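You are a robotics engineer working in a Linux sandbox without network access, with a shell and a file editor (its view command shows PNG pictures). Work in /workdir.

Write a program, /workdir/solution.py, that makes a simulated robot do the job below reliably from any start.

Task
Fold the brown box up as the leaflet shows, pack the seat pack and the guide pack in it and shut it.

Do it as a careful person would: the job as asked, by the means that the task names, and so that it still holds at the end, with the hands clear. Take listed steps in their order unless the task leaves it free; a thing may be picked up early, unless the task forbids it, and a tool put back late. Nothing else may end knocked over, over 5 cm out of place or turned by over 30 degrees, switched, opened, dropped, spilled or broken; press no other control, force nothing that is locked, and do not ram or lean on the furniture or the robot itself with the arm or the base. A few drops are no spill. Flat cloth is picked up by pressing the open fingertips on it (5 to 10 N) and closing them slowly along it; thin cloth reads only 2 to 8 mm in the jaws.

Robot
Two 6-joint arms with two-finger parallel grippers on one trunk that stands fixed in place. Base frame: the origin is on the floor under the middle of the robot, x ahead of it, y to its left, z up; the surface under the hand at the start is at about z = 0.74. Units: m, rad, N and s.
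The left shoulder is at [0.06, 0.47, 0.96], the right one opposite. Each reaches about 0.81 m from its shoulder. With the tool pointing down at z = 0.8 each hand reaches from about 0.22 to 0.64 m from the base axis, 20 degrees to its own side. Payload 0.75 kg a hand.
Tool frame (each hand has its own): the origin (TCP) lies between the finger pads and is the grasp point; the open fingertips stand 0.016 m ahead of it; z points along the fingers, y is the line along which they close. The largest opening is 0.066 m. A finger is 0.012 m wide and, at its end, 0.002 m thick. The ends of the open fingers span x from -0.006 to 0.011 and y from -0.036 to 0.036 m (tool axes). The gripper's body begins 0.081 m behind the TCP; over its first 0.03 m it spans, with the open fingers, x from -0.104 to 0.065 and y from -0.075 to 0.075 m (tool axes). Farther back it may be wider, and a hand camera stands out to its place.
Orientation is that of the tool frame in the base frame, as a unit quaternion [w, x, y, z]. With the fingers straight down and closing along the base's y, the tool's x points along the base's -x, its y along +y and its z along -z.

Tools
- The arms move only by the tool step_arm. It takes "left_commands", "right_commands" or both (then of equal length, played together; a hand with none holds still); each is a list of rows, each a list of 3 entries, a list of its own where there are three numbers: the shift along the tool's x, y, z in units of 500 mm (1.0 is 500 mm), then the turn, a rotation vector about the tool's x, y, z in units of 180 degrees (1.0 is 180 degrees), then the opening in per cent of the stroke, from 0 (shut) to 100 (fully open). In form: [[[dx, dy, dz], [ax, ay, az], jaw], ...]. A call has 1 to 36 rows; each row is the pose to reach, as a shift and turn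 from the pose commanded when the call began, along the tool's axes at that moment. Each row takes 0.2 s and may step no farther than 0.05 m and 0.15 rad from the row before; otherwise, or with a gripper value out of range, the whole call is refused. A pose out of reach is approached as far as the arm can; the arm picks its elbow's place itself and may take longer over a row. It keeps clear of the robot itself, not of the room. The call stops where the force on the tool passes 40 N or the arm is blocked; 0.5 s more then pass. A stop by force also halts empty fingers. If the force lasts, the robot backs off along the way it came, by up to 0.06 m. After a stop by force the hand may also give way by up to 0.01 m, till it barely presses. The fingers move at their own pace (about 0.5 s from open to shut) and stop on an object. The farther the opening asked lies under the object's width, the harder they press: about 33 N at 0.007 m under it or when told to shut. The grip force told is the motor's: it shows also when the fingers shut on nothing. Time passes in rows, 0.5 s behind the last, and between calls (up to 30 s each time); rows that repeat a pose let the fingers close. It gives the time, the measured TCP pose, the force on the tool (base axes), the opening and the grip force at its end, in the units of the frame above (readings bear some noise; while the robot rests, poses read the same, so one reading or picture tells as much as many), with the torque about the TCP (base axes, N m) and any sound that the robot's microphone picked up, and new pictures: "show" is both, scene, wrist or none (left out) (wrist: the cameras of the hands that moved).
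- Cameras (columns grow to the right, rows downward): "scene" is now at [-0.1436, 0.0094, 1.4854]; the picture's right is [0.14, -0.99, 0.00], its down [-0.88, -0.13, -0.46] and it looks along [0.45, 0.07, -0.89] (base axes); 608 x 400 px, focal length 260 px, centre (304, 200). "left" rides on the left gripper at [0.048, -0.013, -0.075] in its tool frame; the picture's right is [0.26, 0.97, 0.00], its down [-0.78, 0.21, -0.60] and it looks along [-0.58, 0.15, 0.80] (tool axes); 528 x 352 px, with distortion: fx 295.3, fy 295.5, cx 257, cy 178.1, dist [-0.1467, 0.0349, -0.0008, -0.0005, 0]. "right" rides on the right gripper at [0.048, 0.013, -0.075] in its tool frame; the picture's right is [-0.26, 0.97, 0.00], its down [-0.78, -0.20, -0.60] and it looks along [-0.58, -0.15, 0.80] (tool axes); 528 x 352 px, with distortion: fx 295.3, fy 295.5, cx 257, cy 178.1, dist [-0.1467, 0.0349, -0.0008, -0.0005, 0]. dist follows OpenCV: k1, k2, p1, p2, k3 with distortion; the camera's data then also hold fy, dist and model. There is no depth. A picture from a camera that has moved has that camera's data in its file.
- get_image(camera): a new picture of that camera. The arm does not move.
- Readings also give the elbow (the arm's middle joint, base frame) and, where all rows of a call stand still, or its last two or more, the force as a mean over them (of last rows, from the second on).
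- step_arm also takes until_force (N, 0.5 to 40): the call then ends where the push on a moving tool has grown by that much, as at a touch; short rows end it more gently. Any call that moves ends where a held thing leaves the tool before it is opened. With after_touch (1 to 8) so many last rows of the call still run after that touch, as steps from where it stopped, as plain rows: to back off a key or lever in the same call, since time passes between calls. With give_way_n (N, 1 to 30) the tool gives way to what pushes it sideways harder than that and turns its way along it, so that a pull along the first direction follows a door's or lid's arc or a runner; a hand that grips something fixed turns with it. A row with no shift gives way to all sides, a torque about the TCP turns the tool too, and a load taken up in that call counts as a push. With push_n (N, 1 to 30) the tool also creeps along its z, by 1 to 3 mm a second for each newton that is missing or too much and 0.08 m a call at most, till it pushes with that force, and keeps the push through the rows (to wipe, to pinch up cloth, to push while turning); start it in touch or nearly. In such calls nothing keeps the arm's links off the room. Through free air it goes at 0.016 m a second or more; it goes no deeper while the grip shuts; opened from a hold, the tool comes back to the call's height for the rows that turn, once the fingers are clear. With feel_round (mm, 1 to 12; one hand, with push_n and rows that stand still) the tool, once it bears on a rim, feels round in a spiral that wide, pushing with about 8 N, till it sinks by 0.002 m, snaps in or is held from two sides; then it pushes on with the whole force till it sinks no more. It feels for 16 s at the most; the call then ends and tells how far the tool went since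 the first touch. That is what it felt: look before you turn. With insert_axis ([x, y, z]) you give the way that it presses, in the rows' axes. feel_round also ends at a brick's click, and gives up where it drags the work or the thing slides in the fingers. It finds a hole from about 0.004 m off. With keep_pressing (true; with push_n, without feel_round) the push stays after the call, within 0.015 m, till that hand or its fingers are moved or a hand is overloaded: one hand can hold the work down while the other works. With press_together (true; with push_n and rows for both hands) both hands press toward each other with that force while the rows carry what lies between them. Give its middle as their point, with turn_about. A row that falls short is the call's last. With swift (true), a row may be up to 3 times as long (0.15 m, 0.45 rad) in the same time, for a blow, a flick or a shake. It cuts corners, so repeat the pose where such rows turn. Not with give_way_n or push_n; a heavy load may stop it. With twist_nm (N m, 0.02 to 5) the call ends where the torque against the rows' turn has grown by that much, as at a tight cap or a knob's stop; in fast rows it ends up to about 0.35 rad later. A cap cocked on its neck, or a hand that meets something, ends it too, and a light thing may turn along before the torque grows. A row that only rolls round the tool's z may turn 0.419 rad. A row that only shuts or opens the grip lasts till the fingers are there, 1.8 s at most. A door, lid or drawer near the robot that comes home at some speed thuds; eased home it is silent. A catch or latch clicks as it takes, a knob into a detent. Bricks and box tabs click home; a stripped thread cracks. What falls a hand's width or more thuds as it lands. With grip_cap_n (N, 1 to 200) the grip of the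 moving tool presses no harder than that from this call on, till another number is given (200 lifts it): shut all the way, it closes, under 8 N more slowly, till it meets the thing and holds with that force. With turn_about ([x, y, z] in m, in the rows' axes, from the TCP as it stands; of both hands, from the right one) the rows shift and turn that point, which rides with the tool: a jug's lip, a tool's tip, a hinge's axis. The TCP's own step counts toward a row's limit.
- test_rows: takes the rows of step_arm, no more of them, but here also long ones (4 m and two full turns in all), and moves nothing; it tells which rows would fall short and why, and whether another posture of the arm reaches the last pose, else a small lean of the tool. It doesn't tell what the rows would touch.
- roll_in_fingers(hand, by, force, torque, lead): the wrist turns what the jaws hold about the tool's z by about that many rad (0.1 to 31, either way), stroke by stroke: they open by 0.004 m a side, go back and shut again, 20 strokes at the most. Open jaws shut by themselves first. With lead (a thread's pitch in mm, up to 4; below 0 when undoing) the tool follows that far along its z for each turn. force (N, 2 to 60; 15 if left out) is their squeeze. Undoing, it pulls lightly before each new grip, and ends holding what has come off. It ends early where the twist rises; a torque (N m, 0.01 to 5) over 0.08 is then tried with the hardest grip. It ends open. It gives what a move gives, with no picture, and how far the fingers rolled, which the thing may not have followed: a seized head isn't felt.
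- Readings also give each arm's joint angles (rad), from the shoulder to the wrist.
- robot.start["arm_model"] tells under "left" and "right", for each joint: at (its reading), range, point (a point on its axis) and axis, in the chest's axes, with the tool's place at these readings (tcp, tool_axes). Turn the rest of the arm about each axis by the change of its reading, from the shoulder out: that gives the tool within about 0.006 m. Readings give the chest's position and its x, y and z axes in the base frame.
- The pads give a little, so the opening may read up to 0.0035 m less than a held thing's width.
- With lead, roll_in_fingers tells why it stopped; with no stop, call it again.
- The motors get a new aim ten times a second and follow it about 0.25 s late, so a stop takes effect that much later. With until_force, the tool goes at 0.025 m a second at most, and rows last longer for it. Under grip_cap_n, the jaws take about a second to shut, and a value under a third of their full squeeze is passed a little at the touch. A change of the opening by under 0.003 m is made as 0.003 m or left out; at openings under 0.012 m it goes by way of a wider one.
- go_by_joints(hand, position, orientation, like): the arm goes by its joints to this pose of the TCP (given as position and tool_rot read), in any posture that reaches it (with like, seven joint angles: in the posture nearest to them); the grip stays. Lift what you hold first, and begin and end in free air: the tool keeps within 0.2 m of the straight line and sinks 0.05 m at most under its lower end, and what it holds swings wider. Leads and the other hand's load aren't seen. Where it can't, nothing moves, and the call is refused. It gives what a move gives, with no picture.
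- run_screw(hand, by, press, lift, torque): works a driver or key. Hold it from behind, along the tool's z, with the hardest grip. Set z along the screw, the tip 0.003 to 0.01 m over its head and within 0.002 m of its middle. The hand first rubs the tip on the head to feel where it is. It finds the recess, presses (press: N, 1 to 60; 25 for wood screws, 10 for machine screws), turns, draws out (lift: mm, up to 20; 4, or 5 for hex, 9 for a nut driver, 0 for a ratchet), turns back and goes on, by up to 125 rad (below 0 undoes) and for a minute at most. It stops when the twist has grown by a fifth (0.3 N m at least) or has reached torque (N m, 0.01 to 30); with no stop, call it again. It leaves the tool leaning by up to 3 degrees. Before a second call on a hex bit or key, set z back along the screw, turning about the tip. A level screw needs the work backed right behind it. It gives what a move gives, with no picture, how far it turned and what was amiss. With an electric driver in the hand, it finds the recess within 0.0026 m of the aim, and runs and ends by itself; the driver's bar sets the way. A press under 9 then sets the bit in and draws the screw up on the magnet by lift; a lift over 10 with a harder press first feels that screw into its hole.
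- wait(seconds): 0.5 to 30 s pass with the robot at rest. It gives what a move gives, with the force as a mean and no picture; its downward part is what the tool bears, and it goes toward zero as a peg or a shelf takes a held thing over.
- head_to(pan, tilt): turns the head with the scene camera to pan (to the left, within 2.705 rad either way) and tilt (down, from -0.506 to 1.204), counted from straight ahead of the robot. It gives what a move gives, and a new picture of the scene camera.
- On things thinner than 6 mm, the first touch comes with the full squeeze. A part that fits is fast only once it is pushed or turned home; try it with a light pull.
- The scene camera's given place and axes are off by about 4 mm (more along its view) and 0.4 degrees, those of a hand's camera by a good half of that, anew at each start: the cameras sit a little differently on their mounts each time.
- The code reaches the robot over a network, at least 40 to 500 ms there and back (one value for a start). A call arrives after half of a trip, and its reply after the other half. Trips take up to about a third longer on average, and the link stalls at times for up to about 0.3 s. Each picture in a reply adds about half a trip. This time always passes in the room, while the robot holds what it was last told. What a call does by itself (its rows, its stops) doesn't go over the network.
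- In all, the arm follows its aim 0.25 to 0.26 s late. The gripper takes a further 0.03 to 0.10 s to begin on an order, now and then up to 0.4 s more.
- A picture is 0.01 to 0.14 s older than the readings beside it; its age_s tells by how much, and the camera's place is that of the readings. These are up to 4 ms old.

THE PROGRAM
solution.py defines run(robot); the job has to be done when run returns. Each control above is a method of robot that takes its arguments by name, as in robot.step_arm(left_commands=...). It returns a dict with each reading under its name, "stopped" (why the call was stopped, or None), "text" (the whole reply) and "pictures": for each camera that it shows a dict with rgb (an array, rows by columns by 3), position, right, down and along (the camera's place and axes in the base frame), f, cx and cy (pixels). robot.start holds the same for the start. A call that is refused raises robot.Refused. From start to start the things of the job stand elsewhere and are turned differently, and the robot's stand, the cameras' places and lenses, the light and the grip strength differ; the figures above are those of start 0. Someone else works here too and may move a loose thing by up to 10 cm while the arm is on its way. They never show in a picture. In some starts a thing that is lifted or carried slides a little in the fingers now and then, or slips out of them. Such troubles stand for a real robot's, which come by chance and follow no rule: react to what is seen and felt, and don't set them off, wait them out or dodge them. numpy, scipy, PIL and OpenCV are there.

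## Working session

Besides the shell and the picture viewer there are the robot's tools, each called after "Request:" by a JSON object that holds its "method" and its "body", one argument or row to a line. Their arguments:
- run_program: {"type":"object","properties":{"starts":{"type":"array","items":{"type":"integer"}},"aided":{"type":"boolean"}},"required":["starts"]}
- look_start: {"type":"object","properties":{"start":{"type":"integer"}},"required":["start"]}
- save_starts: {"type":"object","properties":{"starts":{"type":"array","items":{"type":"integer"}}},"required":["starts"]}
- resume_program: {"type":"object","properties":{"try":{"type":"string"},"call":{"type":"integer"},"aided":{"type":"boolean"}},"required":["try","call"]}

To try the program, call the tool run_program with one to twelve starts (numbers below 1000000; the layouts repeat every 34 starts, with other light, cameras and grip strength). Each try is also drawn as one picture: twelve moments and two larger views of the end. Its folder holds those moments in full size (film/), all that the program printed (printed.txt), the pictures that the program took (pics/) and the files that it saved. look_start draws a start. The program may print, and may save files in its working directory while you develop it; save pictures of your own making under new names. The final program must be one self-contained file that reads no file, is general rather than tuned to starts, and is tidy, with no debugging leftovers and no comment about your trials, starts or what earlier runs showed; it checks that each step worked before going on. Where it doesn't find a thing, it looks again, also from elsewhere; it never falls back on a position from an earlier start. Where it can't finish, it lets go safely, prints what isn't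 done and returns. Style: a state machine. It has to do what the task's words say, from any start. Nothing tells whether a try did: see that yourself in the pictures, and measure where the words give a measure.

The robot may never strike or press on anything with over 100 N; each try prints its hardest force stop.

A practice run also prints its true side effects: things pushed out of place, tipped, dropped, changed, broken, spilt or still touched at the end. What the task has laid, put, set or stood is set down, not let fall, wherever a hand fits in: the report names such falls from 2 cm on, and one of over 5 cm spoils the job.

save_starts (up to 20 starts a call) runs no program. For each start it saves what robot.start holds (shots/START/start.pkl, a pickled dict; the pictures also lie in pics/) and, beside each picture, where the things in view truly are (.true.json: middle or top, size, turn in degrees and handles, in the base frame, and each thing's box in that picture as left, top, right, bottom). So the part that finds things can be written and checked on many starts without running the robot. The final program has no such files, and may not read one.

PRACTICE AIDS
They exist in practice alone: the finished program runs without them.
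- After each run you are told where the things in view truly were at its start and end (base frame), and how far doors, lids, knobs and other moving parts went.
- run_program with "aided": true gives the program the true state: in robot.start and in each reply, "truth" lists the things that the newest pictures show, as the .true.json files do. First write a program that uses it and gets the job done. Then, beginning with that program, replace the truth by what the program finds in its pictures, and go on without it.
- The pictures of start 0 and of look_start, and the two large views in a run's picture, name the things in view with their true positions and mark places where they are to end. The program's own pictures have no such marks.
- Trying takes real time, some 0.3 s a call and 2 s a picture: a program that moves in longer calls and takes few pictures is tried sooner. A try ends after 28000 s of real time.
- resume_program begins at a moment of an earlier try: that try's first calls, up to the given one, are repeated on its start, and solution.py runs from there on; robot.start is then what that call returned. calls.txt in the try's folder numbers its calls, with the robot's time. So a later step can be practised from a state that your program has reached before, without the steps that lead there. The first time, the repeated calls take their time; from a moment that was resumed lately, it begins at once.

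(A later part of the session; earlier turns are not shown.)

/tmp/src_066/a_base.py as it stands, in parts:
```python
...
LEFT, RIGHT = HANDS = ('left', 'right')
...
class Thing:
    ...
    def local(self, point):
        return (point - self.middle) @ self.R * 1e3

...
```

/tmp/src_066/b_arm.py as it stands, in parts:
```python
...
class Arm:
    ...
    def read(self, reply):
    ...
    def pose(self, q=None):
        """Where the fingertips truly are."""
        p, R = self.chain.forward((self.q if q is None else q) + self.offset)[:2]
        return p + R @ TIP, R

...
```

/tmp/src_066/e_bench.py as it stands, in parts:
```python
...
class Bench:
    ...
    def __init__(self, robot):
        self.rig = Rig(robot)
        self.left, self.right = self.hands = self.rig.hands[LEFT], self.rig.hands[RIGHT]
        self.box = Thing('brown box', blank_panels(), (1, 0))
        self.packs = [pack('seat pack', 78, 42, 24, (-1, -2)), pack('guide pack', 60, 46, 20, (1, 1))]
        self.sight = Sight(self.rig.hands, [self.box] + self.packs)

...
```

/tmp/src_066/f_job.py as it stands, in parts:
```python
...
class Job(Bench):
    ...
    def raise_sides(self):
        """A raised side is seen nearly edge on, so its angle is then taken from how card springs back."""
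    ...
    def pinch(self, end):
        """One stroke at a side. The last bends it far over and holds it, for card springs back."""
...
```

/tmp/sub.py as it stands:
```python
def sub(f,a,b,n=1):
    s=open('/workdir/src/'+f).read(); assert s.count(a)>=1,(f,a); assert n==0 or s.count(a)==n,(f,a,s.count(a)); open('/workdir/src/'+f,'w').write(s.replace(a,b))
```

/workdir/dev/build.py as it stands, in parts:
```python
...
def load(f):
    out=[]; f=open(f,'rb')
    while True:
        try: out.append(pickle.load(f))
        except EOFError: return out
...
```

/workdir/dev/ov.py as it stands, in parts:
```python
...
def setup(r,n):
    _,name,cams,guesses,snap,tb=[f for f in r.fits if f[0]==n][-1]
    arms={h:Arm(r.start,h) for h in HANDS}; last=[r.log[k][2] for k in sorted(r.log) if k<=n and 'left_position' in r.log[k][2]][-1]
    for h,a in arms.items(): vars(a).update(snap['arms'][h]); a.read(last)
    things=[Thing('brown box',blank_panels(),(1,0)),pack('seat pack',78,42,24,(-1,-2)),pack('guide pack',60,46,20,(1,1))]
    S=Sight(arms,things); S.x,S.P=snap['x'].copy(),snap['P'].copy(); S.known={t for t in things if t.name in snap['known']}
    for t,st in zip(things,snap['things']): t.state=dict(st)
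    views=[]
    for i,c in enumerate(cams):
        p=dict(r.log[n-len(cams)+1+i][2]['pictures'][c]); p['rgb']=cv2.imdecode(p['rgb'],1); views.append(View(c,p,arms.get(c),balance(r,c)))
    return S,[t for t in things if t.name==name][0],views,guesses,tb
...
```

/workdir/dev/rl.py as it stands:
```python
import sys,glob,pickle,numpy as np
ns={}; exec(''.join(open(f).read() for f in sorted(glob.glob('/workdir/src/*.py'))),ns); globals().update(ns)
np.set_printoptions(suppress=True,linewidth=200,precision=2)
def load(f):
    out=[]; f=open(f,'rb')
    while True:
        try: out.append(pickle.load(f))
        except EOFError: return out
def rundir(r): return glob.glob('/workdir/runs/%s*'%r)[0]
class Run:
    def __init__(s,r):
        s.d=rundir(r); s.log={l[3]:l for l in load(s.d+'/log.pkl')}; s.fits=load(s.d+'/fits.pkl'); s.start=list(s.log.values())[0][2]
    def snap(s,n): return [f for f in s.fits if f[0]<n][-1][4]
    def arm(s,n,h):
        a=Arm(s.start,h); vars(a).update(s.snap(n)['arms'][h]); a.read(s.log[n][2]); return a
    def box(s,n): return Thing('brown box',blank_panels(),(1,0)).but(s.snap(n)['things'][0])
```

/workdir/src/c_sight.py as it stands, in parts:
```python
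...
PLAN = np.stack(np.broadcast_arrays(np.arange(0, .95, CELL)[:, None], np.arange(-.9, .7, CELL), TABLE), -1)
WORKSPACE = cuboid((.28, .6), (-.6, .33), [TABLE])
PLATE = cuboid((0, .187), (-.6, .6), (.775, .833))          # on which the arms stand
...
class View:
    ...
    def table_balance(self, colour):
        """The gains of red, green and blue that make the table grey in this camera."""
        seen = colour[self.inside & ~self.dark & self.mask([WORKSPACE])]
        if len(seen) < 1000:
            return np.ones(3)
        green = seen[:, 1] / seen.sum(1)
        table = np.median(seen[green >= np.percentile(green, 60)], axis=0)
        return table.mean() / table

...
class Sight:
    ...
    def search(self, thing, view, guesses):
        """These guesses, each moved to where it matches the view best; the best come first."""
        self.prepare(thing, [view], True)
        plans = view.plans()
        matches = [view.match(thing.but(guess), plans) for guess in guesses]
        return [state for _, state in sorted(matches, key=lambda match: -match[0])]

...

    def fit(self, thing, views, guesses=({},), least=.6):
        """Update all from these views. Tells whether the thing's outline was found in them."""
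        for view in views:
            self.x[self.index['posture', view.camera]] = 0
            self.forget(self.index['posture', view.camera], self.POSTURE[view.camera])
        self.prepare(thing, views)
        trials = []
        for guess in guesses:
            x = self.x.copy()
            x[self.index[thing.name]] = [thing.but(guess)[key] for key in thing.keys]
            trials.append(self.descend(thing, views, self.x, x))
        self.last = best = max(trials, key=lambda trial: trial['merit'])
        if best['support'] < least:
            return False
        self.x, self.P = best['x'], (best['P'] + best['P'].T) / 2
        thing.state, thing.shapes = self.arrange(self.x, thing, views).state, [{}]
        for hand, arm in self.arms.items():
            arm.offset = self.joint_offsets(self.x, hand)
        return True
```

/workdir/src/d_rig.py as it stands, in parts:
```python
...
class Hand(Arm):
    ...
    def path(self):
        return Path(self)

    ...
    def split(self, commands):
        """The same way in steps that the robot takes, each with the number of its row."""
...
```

View /tmp/b.png

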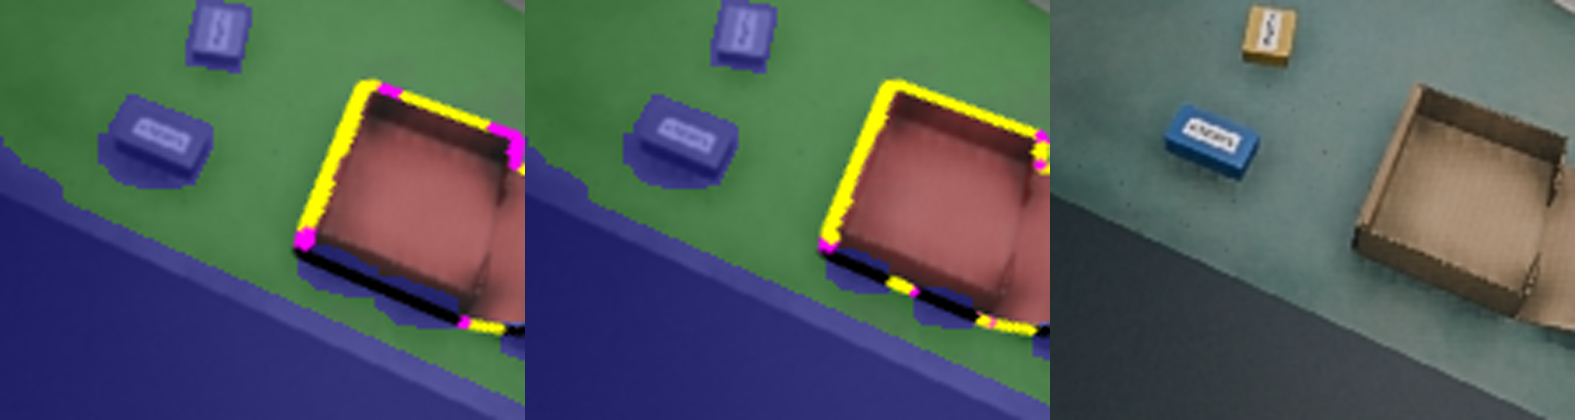

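```bash
cd /workdir && try() { cp /tmp/c0.py src/c_sight.py; python3 - "$@" <<'E'
import sys
exec(open('/workdir/dev/sub.py').read())
for a,b in zip(sys.argv[1::2],sys.argv[2::2]): sub('c_sight.py',a,b)
E
echo "== $*"; python3 dev/reg.py /tmp/r2.pkl 066 2>&1 | cut -c5-; }; try "table.mean() / table" "table.mean() / table * [.9, 1.06, 1.02]"; try "table.mean() / table" "table.mean() / table * [.83, 1.08, 1.04]"; cp /tmp/c0.py src/c_sight.py
```

```text
== table.mean() / table table.mean() / table * [.9, 1.06, 1.02]
start1 sup [0.75 0.9  0.95] err [1.16 0.71 0.29] seat [0.96 0.98 0.99] guide [0.27 0.94 0.96]
start2 sup [0.81 0.9  0.97] err [0.85 0.51 0.26] seat [0.99 1.   1.  ] guide [0.22 0.96 0.98]
start20 sup [0.64 0.82 0.94] err [1.72 0.91 0.25] seat [0.98 1.   1.  ] guide [0.   0.48 0.92]
start23 sup [0.73 0.88 0.96] err [1.8  1.57 0.22] seat [0.94 0.98 0.98] guide [0.75 0.94 0.96]
start3 sup [0.47 0.84 0.95] err [1.28 0.95 0.35] seat [0.6  0.98 0.99] guide [0.07 0.92 0.96]
start4 sup [0.87 0.95 0.97] err [1.15 1.76 0.17] seat [1.] guide [0.92]
start5 sup [0.72 0.88 0.97] err [1.28 0.94 0.48] seat [0.96 1.   1.  ] guide [0.41 0.93 0.94]
start6 sup [0.76 0.87 0.96] err [1.83 0.89 0.48] seat [1. 1. 1.] guide [0.96 0.97 0.98]
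== table.mean() / table table.mean() / table * [.83, 1.08, 1.04]
start1 sup [0.74 0.81 0.92] err [1.24 0.87 0.32] seat [0.94 0.98 0.99] guide [0.14 0.92 0.94]
start2 sup [0.88 0.93 0.97] err [1.01 0.73 0.37] seat [0.99 1.   1.  ] guide [0.14 0.94 0.96]
start20 sup [0.46 0.62 0.78] err [2.16 1.01 0.26] seat [0.98 1.   1.  ] guide [0.   0.3  0.92]
start23 sup [0.74 0.88 0.95] err [1.66 1.82 0.27] seat [0.94 0.98 0.98] guide [0.55 0.92 0.92]
start3 sup [0.47 0.87 0.96] err [1.55 1.42 0.33] seat [0.6  0.98 0.99] guide [0.   0.92 0.94]
start4 sup [0.72 0.9  0.94] err [1.44 1.56 0.22] seat [1.] guide [0.92]
start5 sup [0.7  0.89 0.97] err [1.5  1.08 0.44] seat [0.96 0.99 1.  ] guide [0.28 0.92 0.93]
start6 sup [0.68 0.86 0.95] err [1.88 0.84 0.51] seat [1. 1. 1.] guide [0.95 0.96 0.98]
```

```bash
cd /workdir && python3 - <<'E'
exec(open('/workdir/dev/sub.py').read())
sub('c_sight.py',"return table.mean() / table","return table.mean() / table * TEAL")
sub('c_sight.py',"that make the table grey in this camera","that give the table its usual colour in this camera")
sub('c_sight.py',"WORKSPACE = cuboid","TEAL = np.array([.94, 1.04, 1.01])\nWORKSPACE = cuboid")
sub('c_sight.py',"least=.6","least=.55")
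E
sed -i "s/pack('guide pack',60,46,20,(1,1))/pack('guide pack',60,46,20,eval(os.environ.get('TINT','(1,1)')))/" dev/ov.py
for t in "(1,1)" "(1,2)" "(.7,2.5)" "(.5,1.5)"; do echo $t; TINT=$t ONLY=guide python3 dev/reg.py /tmp/r2.pkl 066 063 | sed 's/.*guide//' | tr '\n' ' '; echo; done
```

```text
(1,1)
 [0.31 0.96 0.96]  [0.32 0.96 0.99]  [0.   0.61 0.94]  [0.82 0.96 0.96]  [0.15 0.92 0.98]  [0.92]  [0.5  0.96 0.96]  [0.97 0.97 1.  ]  [0.29 0.94 0.96]  [0.24 0.97 0.98]  [0.39 0.69 0.97]  [0.94]  [0.   0.94 0.94]  [0.97 0.99 1.  ] 
(1,2)
 [0.35 0.92 0.94]  [0.43 0.94 0.95]  [0.   0.63 0.92]  [0.76 0.92 0.92]  [0.19 0.92 0.94]  [0.92]  [0.68 0.92 0.94]  [0.94 0.95 0.96]  [0.43 0.94 0.96]  [0.43 0.89 0.94]  [0.42 0.61 0.97]  [0.9]  [0.   0.91 0.92]  [0.94 0.94 0.96] 
(.7,2.5)
 [0.35 0.5  0.69]  [0.33 0.55 0.67]  [0.   0.62 0.67]  [0.7  0.79 0.88]  [0.11 0.5  0.53]  [0.96]  [0.4  0.86 0.88]  [0.9  0.92 0.92]  [0.39 0.73 0.88]  [0.27 0.57 0.83]  [0.32 0.33 0.89]  [0.48]  [0.   0.69 0.71]  [0.83 0.9  0.9 ] 
(.5,1.5)
 [0.14 0.46 0.62]  [0.14 0.47 0.53]  [0.   0.24 0.58]  [0.42 0.82 0.88]  [0.  0.4 0.4]  [0.92]  [0.2  0.8  0.83]  [0.8  0.88 0.93]  [0.16 0.46 0.6 ]  [0.16 0.44 0.47]  [0.06 0.27 0.76]  [0.46]  [0.   0.58 0.59]  [0.79 0.8  0.8 ] 
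```

```bash
cd /workdir && python3 dev/ov.py 066_start1 437 066_start3 558 | cut -c1-40; python3 - <<'E'
import cv2,numpy as np,sys
sys.path.insert(0,'/workdir/dev')
from rl import *
r=Run('066_start1'); raw=cv2.imdecode(r.log[437][2]['pictures']['left']['rgb'],1)[...,::-1]; r=Run('066_start3'); raw2=cv2.imdecode(r.log[558][2]['pictures']['left']['rgb'],1)[...,::-1]
a=cv2.imread('/tmp/a.png'); P=lambda i:np.pad(i,((24,24),(24,24),(0,0)))
cv2.imwrite('/tmp/b.png',cv2.resize(np.hstack([a,np.vstack([P(raw),P(raw2)])]),None,fx=.8,fy=.8,interpolation=cv2.INTER_AREA))
E
```

```text
437 0.3111111111111111 45 {'x': np.float
558 0.1509433962264151 53 {'x': np.float
```

View /tmp/b.png

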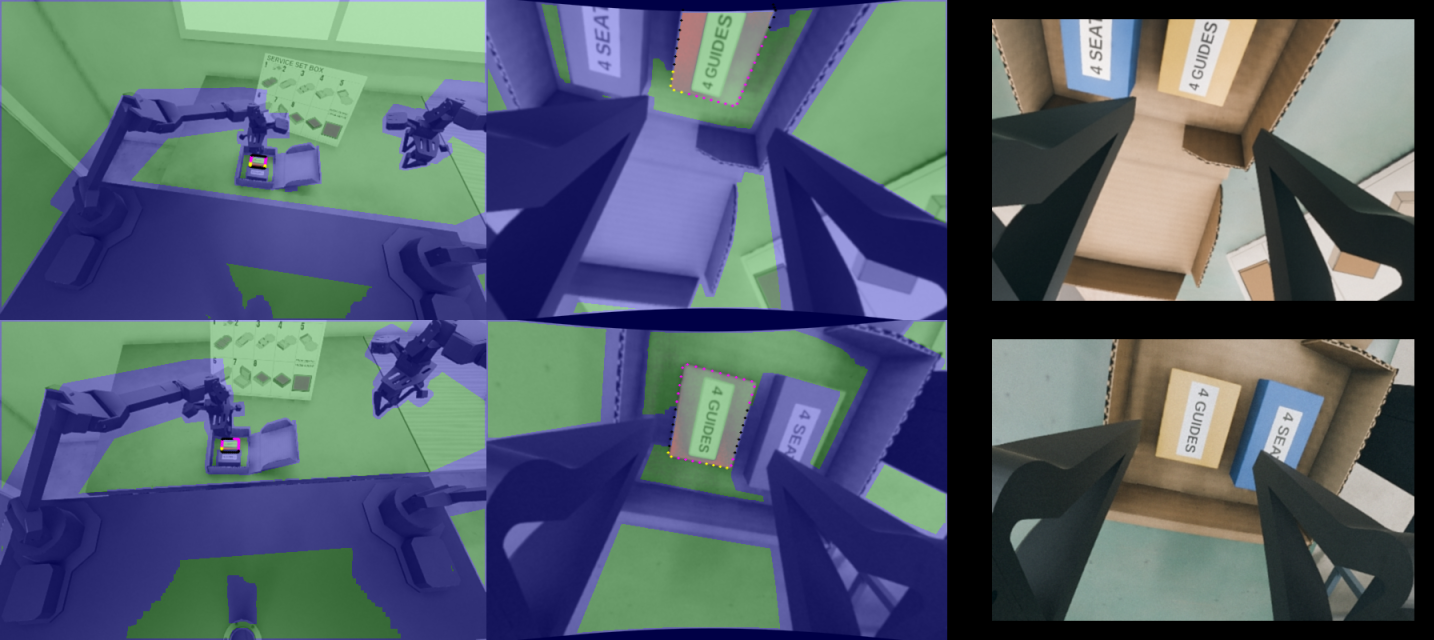

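```bash
cd /workdir && for t in "(1.5,2.5)" "(1.5,3.5)" "(2,3)"; do echo $t; TINT=$t ONLY=guide python3 dev/reg.py /tmp/r2.pkl 066 063 | sed 's/.*guide//' | tr '\n' ' '; echo; python3 - <<'E'
import pickle,numpy as np
R=[o for out,_ in pickle.load(open('/tmp/r2.pkl','rb')) for o in out if o[4]>.55]
E=np.array([[(o[7]['x']-o[8]['x'])*1e3,(o[7]['y']-o[8]['y'])*1e3,(o[7]['yaw']-o[8]['yaw']+90)%180-90] for o in R]); print(len(R),E.mean(0).round(1),E.std(0).round(1))
E
done
```

```text
(1.5,2.5)
 [0.4  0.96 0.96]  [0.47 0.96 0.98]  [0.   0.72 0.96]  [0.81 0.92 0.94]  [0.32 0.92 0.96]  [0.92]  [0.73 0.92 0.96]  [0.95 0.96 0.96]  [0.55 0.96 0.96]  [0.76 0.95 0.96]  [0.41 0.97 1.  ]  [0.94]  [0.   0.93 0.93]  [0.96 0.96 0.96] 
75 [ 1.1 -2.  -0.5] [3.  2.6 1.1]
(1.5,3.5)
 [0.42 0.94 0.94]  [0.44 0.92 0.93]  [0.   0.72 0.94]  [0.81 0.92 0.92]  [0.38 0.92 0.94]  [0.92]  [0.78 0.92 0.94]  [0.94 0.96 0.96]  [0.61 0.96 0.96]  [0.76 0.87 0.92]  [0.4  0.94 0.97]  [0.92]  [0.   0.93 0.93]  [0.94 0.94 0.96] 
76 [ 1.  -2.  -0.4] [3.  2.6 1.2]
(2,3)
 [0.49 0.96 0.96]  [0.51 0.96 0.98]  [0.   0.74 0.96]  [0.81 0.96 0.96]  [0.47 0.92 0.96]  [0.92]  [0.83 0.96 1.  ]  [0.99 1.   1.  ]  [0.66 0.96 0.96]  [0.79 0.99 1.  ]  [0.46 1.   1.  ]  [0.94]  [0.   0.95 0.96]  [1. 1. 1.] 
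76 [ 1.  -2.  -0.5] [3.1 2.7 1.3]
```

```bash
cd /workdir && sed -i "s/pack('guide pack', 60, 46, 20, (1, 1))/pack('guide pack', 60, 46, 20, (2, 3))/" src/e_bench.py && sed -i "s/'TINT','(1,1)'/'TINT','(2,3)'/" dev/ov.py && awk '/^## 470/,/^## 558/' runs/066_start3/out.txt | grep -vE "survey.watch|pack.watch|^## .* look" | sed -n '14,44p' | cut -c1-150; echo; awk '/^## 74 raise/,/^## 229/' runs/066_start1/out.txt | grep -E "pinch" | grep -E "side" | grep -v "^ v" | cut -c1-120 | awk '{$3="";print}' | tail -n +8 | head -40
```

```text
  m 490 grip.approach l[113.7 234.5 66.2] e[1 -0 2] F[2 -1 -5] w61.6  
 v 492 grip.approach guide sl ok 1.00/83 s1 moved[0 1 1] err[0.7 -3.4 -0.3]  |  
  m 493 carry.grip l[114.4 221.8 6.1] e[1 -1 1] F[1 -1 -9] w45.8  
  m 494 carry.hover l[59.9 80.2 58.8] e[29 84 -0] F[0 -0 -1] w22.1  STOP stopped in row 10 (left hand): the held thing left the tool;
pack: stopped in row 10 (left hand): the held thing left the tool; the commanded pose is now the measured one
## 494 recover t 1307 real 1836  
  m 495 let_go.release l[59.4 90.9 107.8] e[-1 0 0] F[-1 3 7] w33.1  
  m 496 let_go.lift l[59.6 91.6 178.7] e[0 1 0] F[-3 4 8] w33.1  
 v 501 recover.survey brown slr ok 0.84/737 s23 moved[0 -2 0] err[0.2 -4.8 0.0] top 88/85 side+ 84/89 side- 85/89 fe+ 86/90 fe- 85/90 |  
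 v 504 look.find guide s ok 0.98/50 s1 moved[1 1 -61] err[-0.4 -4.4 -1.0]  |  
## 504 pack t 1322 real 1854  
 v 507 pack brown sl ok 0.89/495 s3 moved[0 2 -0] err[0.4 -2.5 -0.1] top 88/85 side+ 84/89 side- 85/89 fe+ 86/90 fe- 85/90 |  
 v 508 pack guide s ok 0.96/50 s0 moved[0 0 -1] err[-0.3 -4.4 -1.6]  |  
  m 509 grip.approach l[73.6 139.5 62.0] e[-2 1 -2] F[3 -3 -6] w62.0  
 v 511 grip.approach guide sl ok 0.99/77 s1 moved[1 0 1] err[0.3 -4.2 -0.8]  |  
  m 512 carry.grip l[76.3 126.1 2.9] e[0 -1 -2] F[1 -2 -4] w45.8  
  m 513 carry.hover l[28.7 -0.9 52.3] e[-2 3 -7] F[-0 -0 -2] w45.8 box[369 8 -5] back 27 
 v 515 pack.carry brown sl FAIL 0.46/357 s56 moved[0 0 0] err[4.4 18.1 4.7] top 88/84 side+ 84/89 side- 85/89 fe+ 86/90 fe- 85/90 |  
  m 516 carry.hover l[74.2 127.5 54.3] e[-2 1 -5] F[0 1 8] w45.8  
  m 517 carry.set_down l[74.9 127.6 2.8] e[-1 1 -2] F[1 -0 -5] w45.8  
  m 518 carry.set_down l[74.4 128.0 77.0] e[-1 1 -3] F[-1 1 6] w52.6  
pack: the brown box is not where it was
## 518 recover t 1350 real 1891  
  m 519 let_go.release l[73.5 136.2 126.0] e[-2 -1 -3] F[-0 2 9] w52.6  
  m 520 let_go.lift l[72.8 136.4 175.8] e[-1 0 -2] F[-2 2 5] w52.6  
 v 525 recover.survey brown slr ok 0.84/683 s28 moved[-4 -24 -5] err[-0.0 -5.4 -0.2] top 88/84 side+ 84/89 side- 85/89 fe+ 86/90 fe- 85/90 |  
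 v 528 look.find guide s ok 0.96/48 s0 moved[2 1 29] err[0.5 -4.7 -1.5]  |  
## 528 pack t 1365 real 1909  
 v 531 pack brown sl ok 0.86/493 s2 moved[0 3 -0] err[0.3 -2.3 -0.3] top 88/84 side+ 85/89 side- 85/89 fe+ 86/90 fe- 85/90 |  
 v 532 pack seat  s ok 0.60/40 s0 moved[-1 0 -2] err[5.1 13.8 2.6]  |  
  m 533 grip.approach l[-30.4 16.5 66.5] e[-2 1 -2] F[1 -2 -7] w57.7  

m 100  r[86.6 -21.4 6.5] e[-0 -1 -0] F[-1 2 -1] w57.9 side+ 46
m 101  r[75.8 -21.3 12.6] e[-2 -1 -2] F[-2 0 0] w41.3 side+ 92
m 102  r[70.0 -22.3 7.0] e[1 -2 -1] F[-4 -1 -5] w21.1 side+ 116
m 103  r[86.8 -21.0 99.8] e[0 -1 -1] F[-3 -2 7] w65.6 box[395 -110 -5] side+ 59
m 109  r[74.4 -19.7 -0.9] e[-1 0 -1] F[2 0 -17] w65.9
m 110  r[71.1 -19.6 -0.7] e[-0 0 0] F[2 0 -19] w58.2 side+ 62
m 111  r[61.3 -19.7 4.7] e[0 0 -0] F[-0 -1 -3] w39.7 side+ 110
m 112  r[54.1 -20.5 9.9] e[-1 -0 -1] F[-2 -0 -1] w31.0 side+ 132
m 113  r[53.0 -20.6 8.5] e[1 -1 0] F[-4 -1 -9] w24.3 side+ 141 fe+ -12 be+ -12
m 115  r[69.3 -20.6 99.9] e[0 -1 -1] F[-3 -2 6] w65.9 box[392 -111 -5] side+ 86
m 121  r[-96.6 -21.1 -1.1] e[-1 -1 -1] F[-2 -2 -12] w65.9
m 122  r[-93.4 -22.5 -1.8] e[-0 -3 -1] F[3 -2 -20] w58.9
m 123  r[-85.0 -23.4 4.8] e[7 -3 -3] F[0 -3 2] w47.4
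m 124  r[-78.8 -23.8 11.4] e[5 -4 -6] F[5 -1 -1] w38.4 box[392 -113 -4]
m 125  r[-89.4 -20.3 100.7] e[-0 -0 -0] F[1 1 -2] w65.9 box[396 -112 -4]
m 131  r[-97.0 -21.3 -1.2] e[-2 -1 -1] F[-2 -2 -10] w65.9
m 132  r[-94.5 -21.9 -1.4] e[-1 -2 -0] F[4 -1 -19] w58.6 box[394 -112 -4]
m 133  r[-84.6 -23.5 4.4] e[7 -4 -3] F[0 -2 0] w46.7 box[398 -113 -4]
m 134  r[-79.8 -23.8 12.2] e[4 -4 -5] F[5 -1 3] w41.6
m 135  r[-89.7 -18.8 100.8] e[-1 1 -0] F[2 1 -5] w65.9
m 141  r[-96.0 -21.0 -1.5] e[-1 -1 -1] F[-2 -1 -14] w65.9
m 142  r[-93.3 -21.7 -1.3] e[-0 -2 0] F[4 -1 -17] w59.5
m 143  r[-83.3 -23.7 4.3] e[8 -4 -3] F[-0 -2 4] w44.5 box[401 -114 -3]
m 144  r[-78.3 -24.2 11.4] e[6 -4 -6] F[4 -1 2] w38.1
m 145  r[-89.1 -18.7 100.5] e[-0 1 -0] F[2 -0 -3] w65.9 box[404 -113 -3]
m 151  r[-95.4 -20.5 -1.5] e[0 -1 -1] F[-3 -2 -12] w65.9
m 152  r[-93.4 -21.4 -1.7] e[-0 -1 -0] F[3 -1 -21] w60.2
m 153  r[-84.1 -23.0 4.2] e[8 -3 -3] F[0 -2 3] w45.1
m 154  r[-79.4 -23.7 11.6] e[5 -4 -6] F[4 -3 4] w40.0 box[403 -115 -2]
m 155  r[-88.9 -19.0 100.0] e[0 1 -1] F[3 2 -8] w65.9 box[406 -114 -2]
m 161  r[-96.9 -21.3 -1.6] e[-1 -1 -2] F[-3 -2 -13] w65.9
m 162  r[-94.2 -21.6 -1.5] e[-1 -2 0] F[4 -1 -20] w59.2
m 163  r[-83.8 -23.8 4.2] e[8 -4 -3] F[-0 -2 2] w43.5 box[407 -116 -2]
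m 164  r[-79.9 -23.4 12.4] e[4 -3 -5] F[5 -1 1] w41.6
m 165  r[-89.8 -18.8 99.4] e[-1 1 -1] F[2 0 -4] w65.9 box[410 -115 -2]
m 171  r[-95.8 -20.5 -1.4] e[-0 -1 -1] F[-3 -2 -13] w65.9
m 172  r[-93.1 -21.5 -1.6] e[-0 -1 -0] F[3 -2 -22] w60.2
m 173  r[-89.4 -22.1 5.8] e[2 -2 -1] F[5 -0 11] w58.9 box[412 -115 -1] side- 20
m 174  r[-82.4 -21.7 15.9] e[2 -2 -1] F[6 -2 -1] w53.8 side- 51
m 175  r[-89.8 -19.6 100.2] e[-1 0 -1] F[2 0 -2] w65.9 side- 22
```

```bash
cd /workdir && python3 - <<'E'
import sys; sys.path.insert(0,'/workdir/dev')
from rl import *
import os,re
for d in sorted(glob.glob('/workdir/runs/06[36]_*')):
    r=Run(os.path.basename(d)); L=[l for l in open(d+'/out.txt') if re.search(r'm \d+ raise_sides.pinch|pinch.approach',l)]
    strokes=[]
    for l in L:
        if l.startswith('  m') and 'approach' in l: strokes.append([])
        elif l.startswith('  m'): strokes[-1].append(int(l.split()[1]))
    def ang(n,name):
        return [t['now'] for k in range(n+1) if k in r.log for t in r.log[k][2].get('truth',[]) if t['name']=='brown box '+name][-1]
    out=[]
    for s in strokes:
        if len(s)<4: continue
        b=r.box(s[0]); a=r.arm(s[1],RIGHT); p,R=a.pose(); e=1 if b.local(p)[0]>0 else -1; name='left side' if e>0 else 'right side'
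        a0,a1=ang(s[0]-1,name),ang(s[-1],name)
        tip=np.degrees(np.arcsin(R[2,1]*np.sign(R[:,1]@b.R[:,0]*e)))
        out.append('%s%.0f>%.0f'%('+-'[e<0],a0,a1)+('(t%.1f z%.1f g%.0f)'%(tip,b.local(p)[2],r.log[s[1]][2]['right_gripper_force']) if a0<5 else ''))
    print(os.path.basename(d)[2:],' '.join(out))
E
```

```text
3_start0 +1>23(t-1.8 z-0.1 g9) +23>60 +60>85 -1>22(t-1.8 z0.3 g9) -22>58 -57>85
3_start10 +1>24(t-2.3 z-0.5 g9) +24>60 +60>85 -1>22(t-1.9 z0.1 g9) -22>58 -58>85
3_start12 +1>23(t-2.4 z-0.2 g10) +23>60 +60>85 -1>22(t-1.8 z-0.7 g11) -22>59 -59>84
3_start17 +1>23(t-2.4 z-0.7 g9) +23>60 +60>86 -1>21(t-2.1 z-0.2 g9) -21>58 -58>85
3_start20 +1>23(t-2.2 z-0.4 g10) +23>56 +56>85 -1>21(t-1.7 z-0.2 g10) -21>57 -57>85
3_start6 +0>24(t-2.0 z0.0 g10) +24>61 +61>84 -1>22(t-1.6 z-1.0 g10) -22>59 -59>86
6_start1 +0>23(t-2.2 z-1.5 g10) +23>59 +59>86 -0>0(t-1.9 z-1.8 g9) -0>0(t-1.7 z-1.1 g8) -0>0(t-1.9 z-1.0 g9) -0>0(t-1.8 z-1.4 g9) -0>0(t-1.7 z-1.2 g8) -0>22(t-2.0 z-1.5 g10) -22>46 -45>57 -57>84
6_start2 +1>10(t-2.3 z-0.5 g9) +10>32 +32>61 +61>85 -1>21(t-1.9 z-0.7 g9) -21>59 -59>85
6_start20 +1>23(t-2.5 z-0.3 g8) +23>56 +56>85 -1>21(t-1.6 z-0.3 g10) -21>58 -58>86
6_start23 +1>23(t-2.3 z-1.2 g8) +23>59 +59>84 -1>23(t-1.7 z0.2 g8) -23>59 -59>86
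6_start3 +1>24(t-2.2 z-1.5 g9) +24>60 +60>85 -1>23(t-1.8 z-0.5 g9) -23>59 -59>87
6_start4 +0>24(t-2.3 z-0.7 g10) +24>60 +60>86 -0>0(t-1.7 z0.7 g10) -0>22(t-1.8 z0.4 g10) -22>56 -56>82
6_start5 +0>24(t-2.1 z0.3 g8) +24>60 +60>84 -0>11(t-1.7 z0.0 g10) -11>28 -28>60 -60>84
6_start6 +1>24(t-2.4 z-0.4 g10) +24>61 +61>85 -1>22(t-1.7 z-1.0 g10) -22>59 -59>85
```

```bash
cd /workdir; ls; ls src dev; wc -l src/*; cat src/a_base.py
```

```text
__pycache__
dev
pics
runs
shots
solution.py
src
start0
dev:
angs.py
build.py
cal17.pkl
calib.py
dry.py
dry2.py
exp.py
geo.py
half.npy
lagp.py
lib0.py
lib1.py
mk.sh
model.py
mont.py
ops.py
ov.py
poses.npy
reg.py
rl.py
sub.py
sum.sh
view.py
vis0.py
vt.py
wr.py
wrap.py
x

src:
a_base.py
b_arm.py
c_sight.py
d_rig.py
e_bench.py
f_job.py
  205 src/a_base.py
  177 src/b_arm.py
  340 src/c_sight.py
  178 src/d_rig.py
  160 src/e_bench.py
  526 src/f_job.py
 1586 total
"""Fold the brown box as the leaflet shows, pack the seat pack and the guide pack in it and shut it.

Poses in the base frame are in metres. Places on the box are in millimetres, in its own axes as
it lies flat: u across, v from the lid toward the front wall, w up. Angles are in degrees.
"""
import collections
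import contextlib
import copy
import itertools
import re

import cv2
import numpy as np
from scipy.spatial.transform import Rotation

LEFT, RIGHT = HANDS = ('left', 'right')
SCENE = 'scene'
X, Y, Z = np.eye(3)
FREE = np.zeros(3)
TABLE = 0.74
CARD = 0.003
CENTROID = -60                                             # v of the flat blank's middle
END = {1: '+', -1: '-'}


class Trouble(Exception):
    """A step did not go as it should."""


# ---------------------------------------------------------------- geometry

def sind(angle):
    return np.sin(np.radians(angle))


def cosd(angle):
    return np.cos(np.radians(angle))


def polar(angle):
    return np.array([cosd(angle), sind(angle)])


def wrap(angle, half_turn=np.pi):
    return (angle + half_turn) % (2 * half_turn) - half_turn


def norm(vector):
    return float(np.linalg.norm(vector))


def unit(vector):
    return np.array(vector, float) / norm(vector)


def turned(rotvec):
    return cv2.Rodrigues(np.array(rotvec, float))[0]


def rotvec(R):
    return Rotation.from_matrix(R).as_rotvec()


def spin(axis, angle):
    return turned(np.array(axis) * np.radians(angle))


def axes(z, x):
    """The frame whose z lies along z and whose x lies nearest to x."""
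    z = unit(z)
    x = unit(np.array(x, float) - z * np.dot(x, z))
    return np.column_stack([x, np.cross(z, x), z])


def orthonormal(columns):
    u, _, vt = np.linalg.svd(np.array(columns, float).T)
    return u @ vt


def leaning(azimuth, tilt):
    """Fingers down but for a tilt toward the azimuth, closing across it; the camera looks that way."""
    return spin(Z, azimuth) @ spin(Y, -tilt) @ axes(-Z, -X)


def cuboid(xs, ys, zs):
    return np.array([(x, y, z) for x in xs for y in ys for z in zs], float)


def steps(first, last, size):
    """Even steps of at most this size, without the first value."""
    count = int(np.max(np.abs(np.subtract(last, first)) / size)) + 1
    return np.linspace(first, last, count + 1)[1:]


# ---------------------------------------------------------------- the things

def panel(parent, pivot, axis, outline, thick=CARD):
    """A flat convex piece that turns about a crease in its parent."""
    ring = np.c_[outline, np.zeros(len(outline))] * 1e-3
    return dict(parent=parent, pivot=np.array([*pivot, 0]) * 1e-3, axis=np.array([*axis, 0.]),
                corners=np.r_[ring + Z * thick / 2, ring - Z * thick / 2])


def both_sides(half):
    return half + [(-u, v) for u, v in half[::-1]]


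def blank_panels():
    """The cut of the blank. Names end in + or - for the side of u."""
    cut = {
        'base': panel(None, (0, 0), (1, 0), both_sides([(81.5, -71.6), (81.5, 71.6)])),
        'front': panel('base', (0, 71.6), (1, 0), both_sides([(82.5, 71.6), (82.5, 114.6)])),
        'top': panel('front', (0, 114.6), (1, 0), both_sides([(78.9, 114.6), (78.5, 121.4)])),
        'inner': panel('top', (0, 121.4), (1, 0), both_sides([(78.5, 121.4), (76.1, 162.5)])),
        'back': panel('base', (0, -71.6), (-1, 0), both_sides([(81.1, -114.5), (81.1, -71.6)])),
        'lid': panel('back', (0, -114.5), (-1, 0), both_sides([(77.5, -247.6), (77, -114.5)])),
        'flap': panel('lid', (0, -247.6), (-1, 0), both_sides([(60.3, -282.1), (72.2, -247.6)])),
    }
    for s, end in END.items():
        def own(outline):
            return [(s * u, v) for u, v in outline]
        cut['side' + end] = panel('base', (s * 81.5, 0), (0, -s), own(
            [(81.5, -68.2), (124.5, -68.2), (124.5, 68.2), (81.5, 68.2)]))
        cut['front ear' + end] = panel('side' + end, (0, 68.2), (1, 0), own(
            [(84.7, 68.2), (122.5, 68.2), (122.5, 103.1), (112.7, 123.1), (84.7, 123.1)]))
        cut['back ear' + end] = panel('side' + end, (0, -68.2), (-1, 0), own(
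            [(84.7, -119.3), (112.3, -119.3), (122.5, -99.3), (122.5, -68.2), (84.7, -68.2)]))
        cut['wing' + end] = panel('lid', (s * 77, 0), (0, -s), own(
            [(77, -241), (111.6, -227.4), (111.6, -160.1), (104.3, -145.5), (97.1, -134.6),
             (88.8, -125.7), (77, -121.5)]))
    return cut


class Thing:
    """The place of a thing and the angles of its creases. Its shapes are the angles that it may
    have taken since it was last seen. Its tint weighs a pixel's warmth and greenness so that the
    thing stands out from the table."""

    def __init__(self, name, panels, tint):
        self.name, self.panels, self.tint = name, panels, tint
        self.size = np.ptp(panels['base']['corners'], axis=0)
        self.keys = ['x', 'y', 'z', 'yaw'] + [key for key in panels if key != 'base']
        self.state = {**dict.fromkeys(self.keys, 0.), 'x': .4, 'z': TABLE + self.size[2] / 2}
        self.shapes = [{}]

    def __getitem__(self, key):
        return self.state[key]

    def but(self, changes):
        other = copy.copy(self)
        other.state = {**self.state, **changes}
        return other

    def placed(self, x, y, yaw):
        return self.but(dict(x=x, y=y, yaw=yaw))

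    @property
    def R(self):
        return spin(Z, self['yaw'])

    @property
    def middle(self):
        return np.array([self['x'], self['y'], self['z']])

    def frame(self, name):
        piece = self.panels[name]
        if piece['parent'] is None:
            return self.R, self.middle
        R, origin = self.frame(piece['parent'])
        bend = spin(piece['axis'], self[name])
        return R @ bend, origin + R @ (piece['pivot'] - bend @ piece['pivot'])

    def at(self, u, v, w=0, on='base'):
        R, origin = self.frame(on)
        return origin + R @ np.array([u, v, w]) * 1e-3

    def local(self, point):
        return (point - self.middle) @ self.R * 1e3

    def solids(self):
        frames = {name: self.frame(name) for name in self.panels}
        return {name: self.panels[name]['corners'] @ R.T + origin for name, (R, origin) in frames.items()}

    def corners(self):
        return np.vstack(list(self.solids().values()))

    def carried(self, pose, other):
        """Where a pose goes if it keeps its place on this thing as that moves to the other's place."""
        turn = other.R @ self.R.T
        return other.middle + turn @ (pose[0] - self.middle), turn @ pose[1]

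    def follow(self, before, after):
        """Move along the table as a hand did that went from one pose to another."""
        turn = np.degrees(rotvec(after[1] @ before[1].T)[2])
        x, y, _ = after[0] + spin(Z, turn) @ (self.middle - before[0])
        self.state = self.placed(x, y, self['yaw'] + turn).state

    def carries(self, crease, name):
        return name is not None and (name == crease or self.carries(crease, self.panels[name]['parent']))


def pack(name, length, width, height, tint):
    outline = both_sides([(length / 2, -width / 2), (length / 2, width / 2)])
    return Thing(name, {'base': panel(None, (0, 0), (1, 0), outline, height * 1e-3)}, tint)
```

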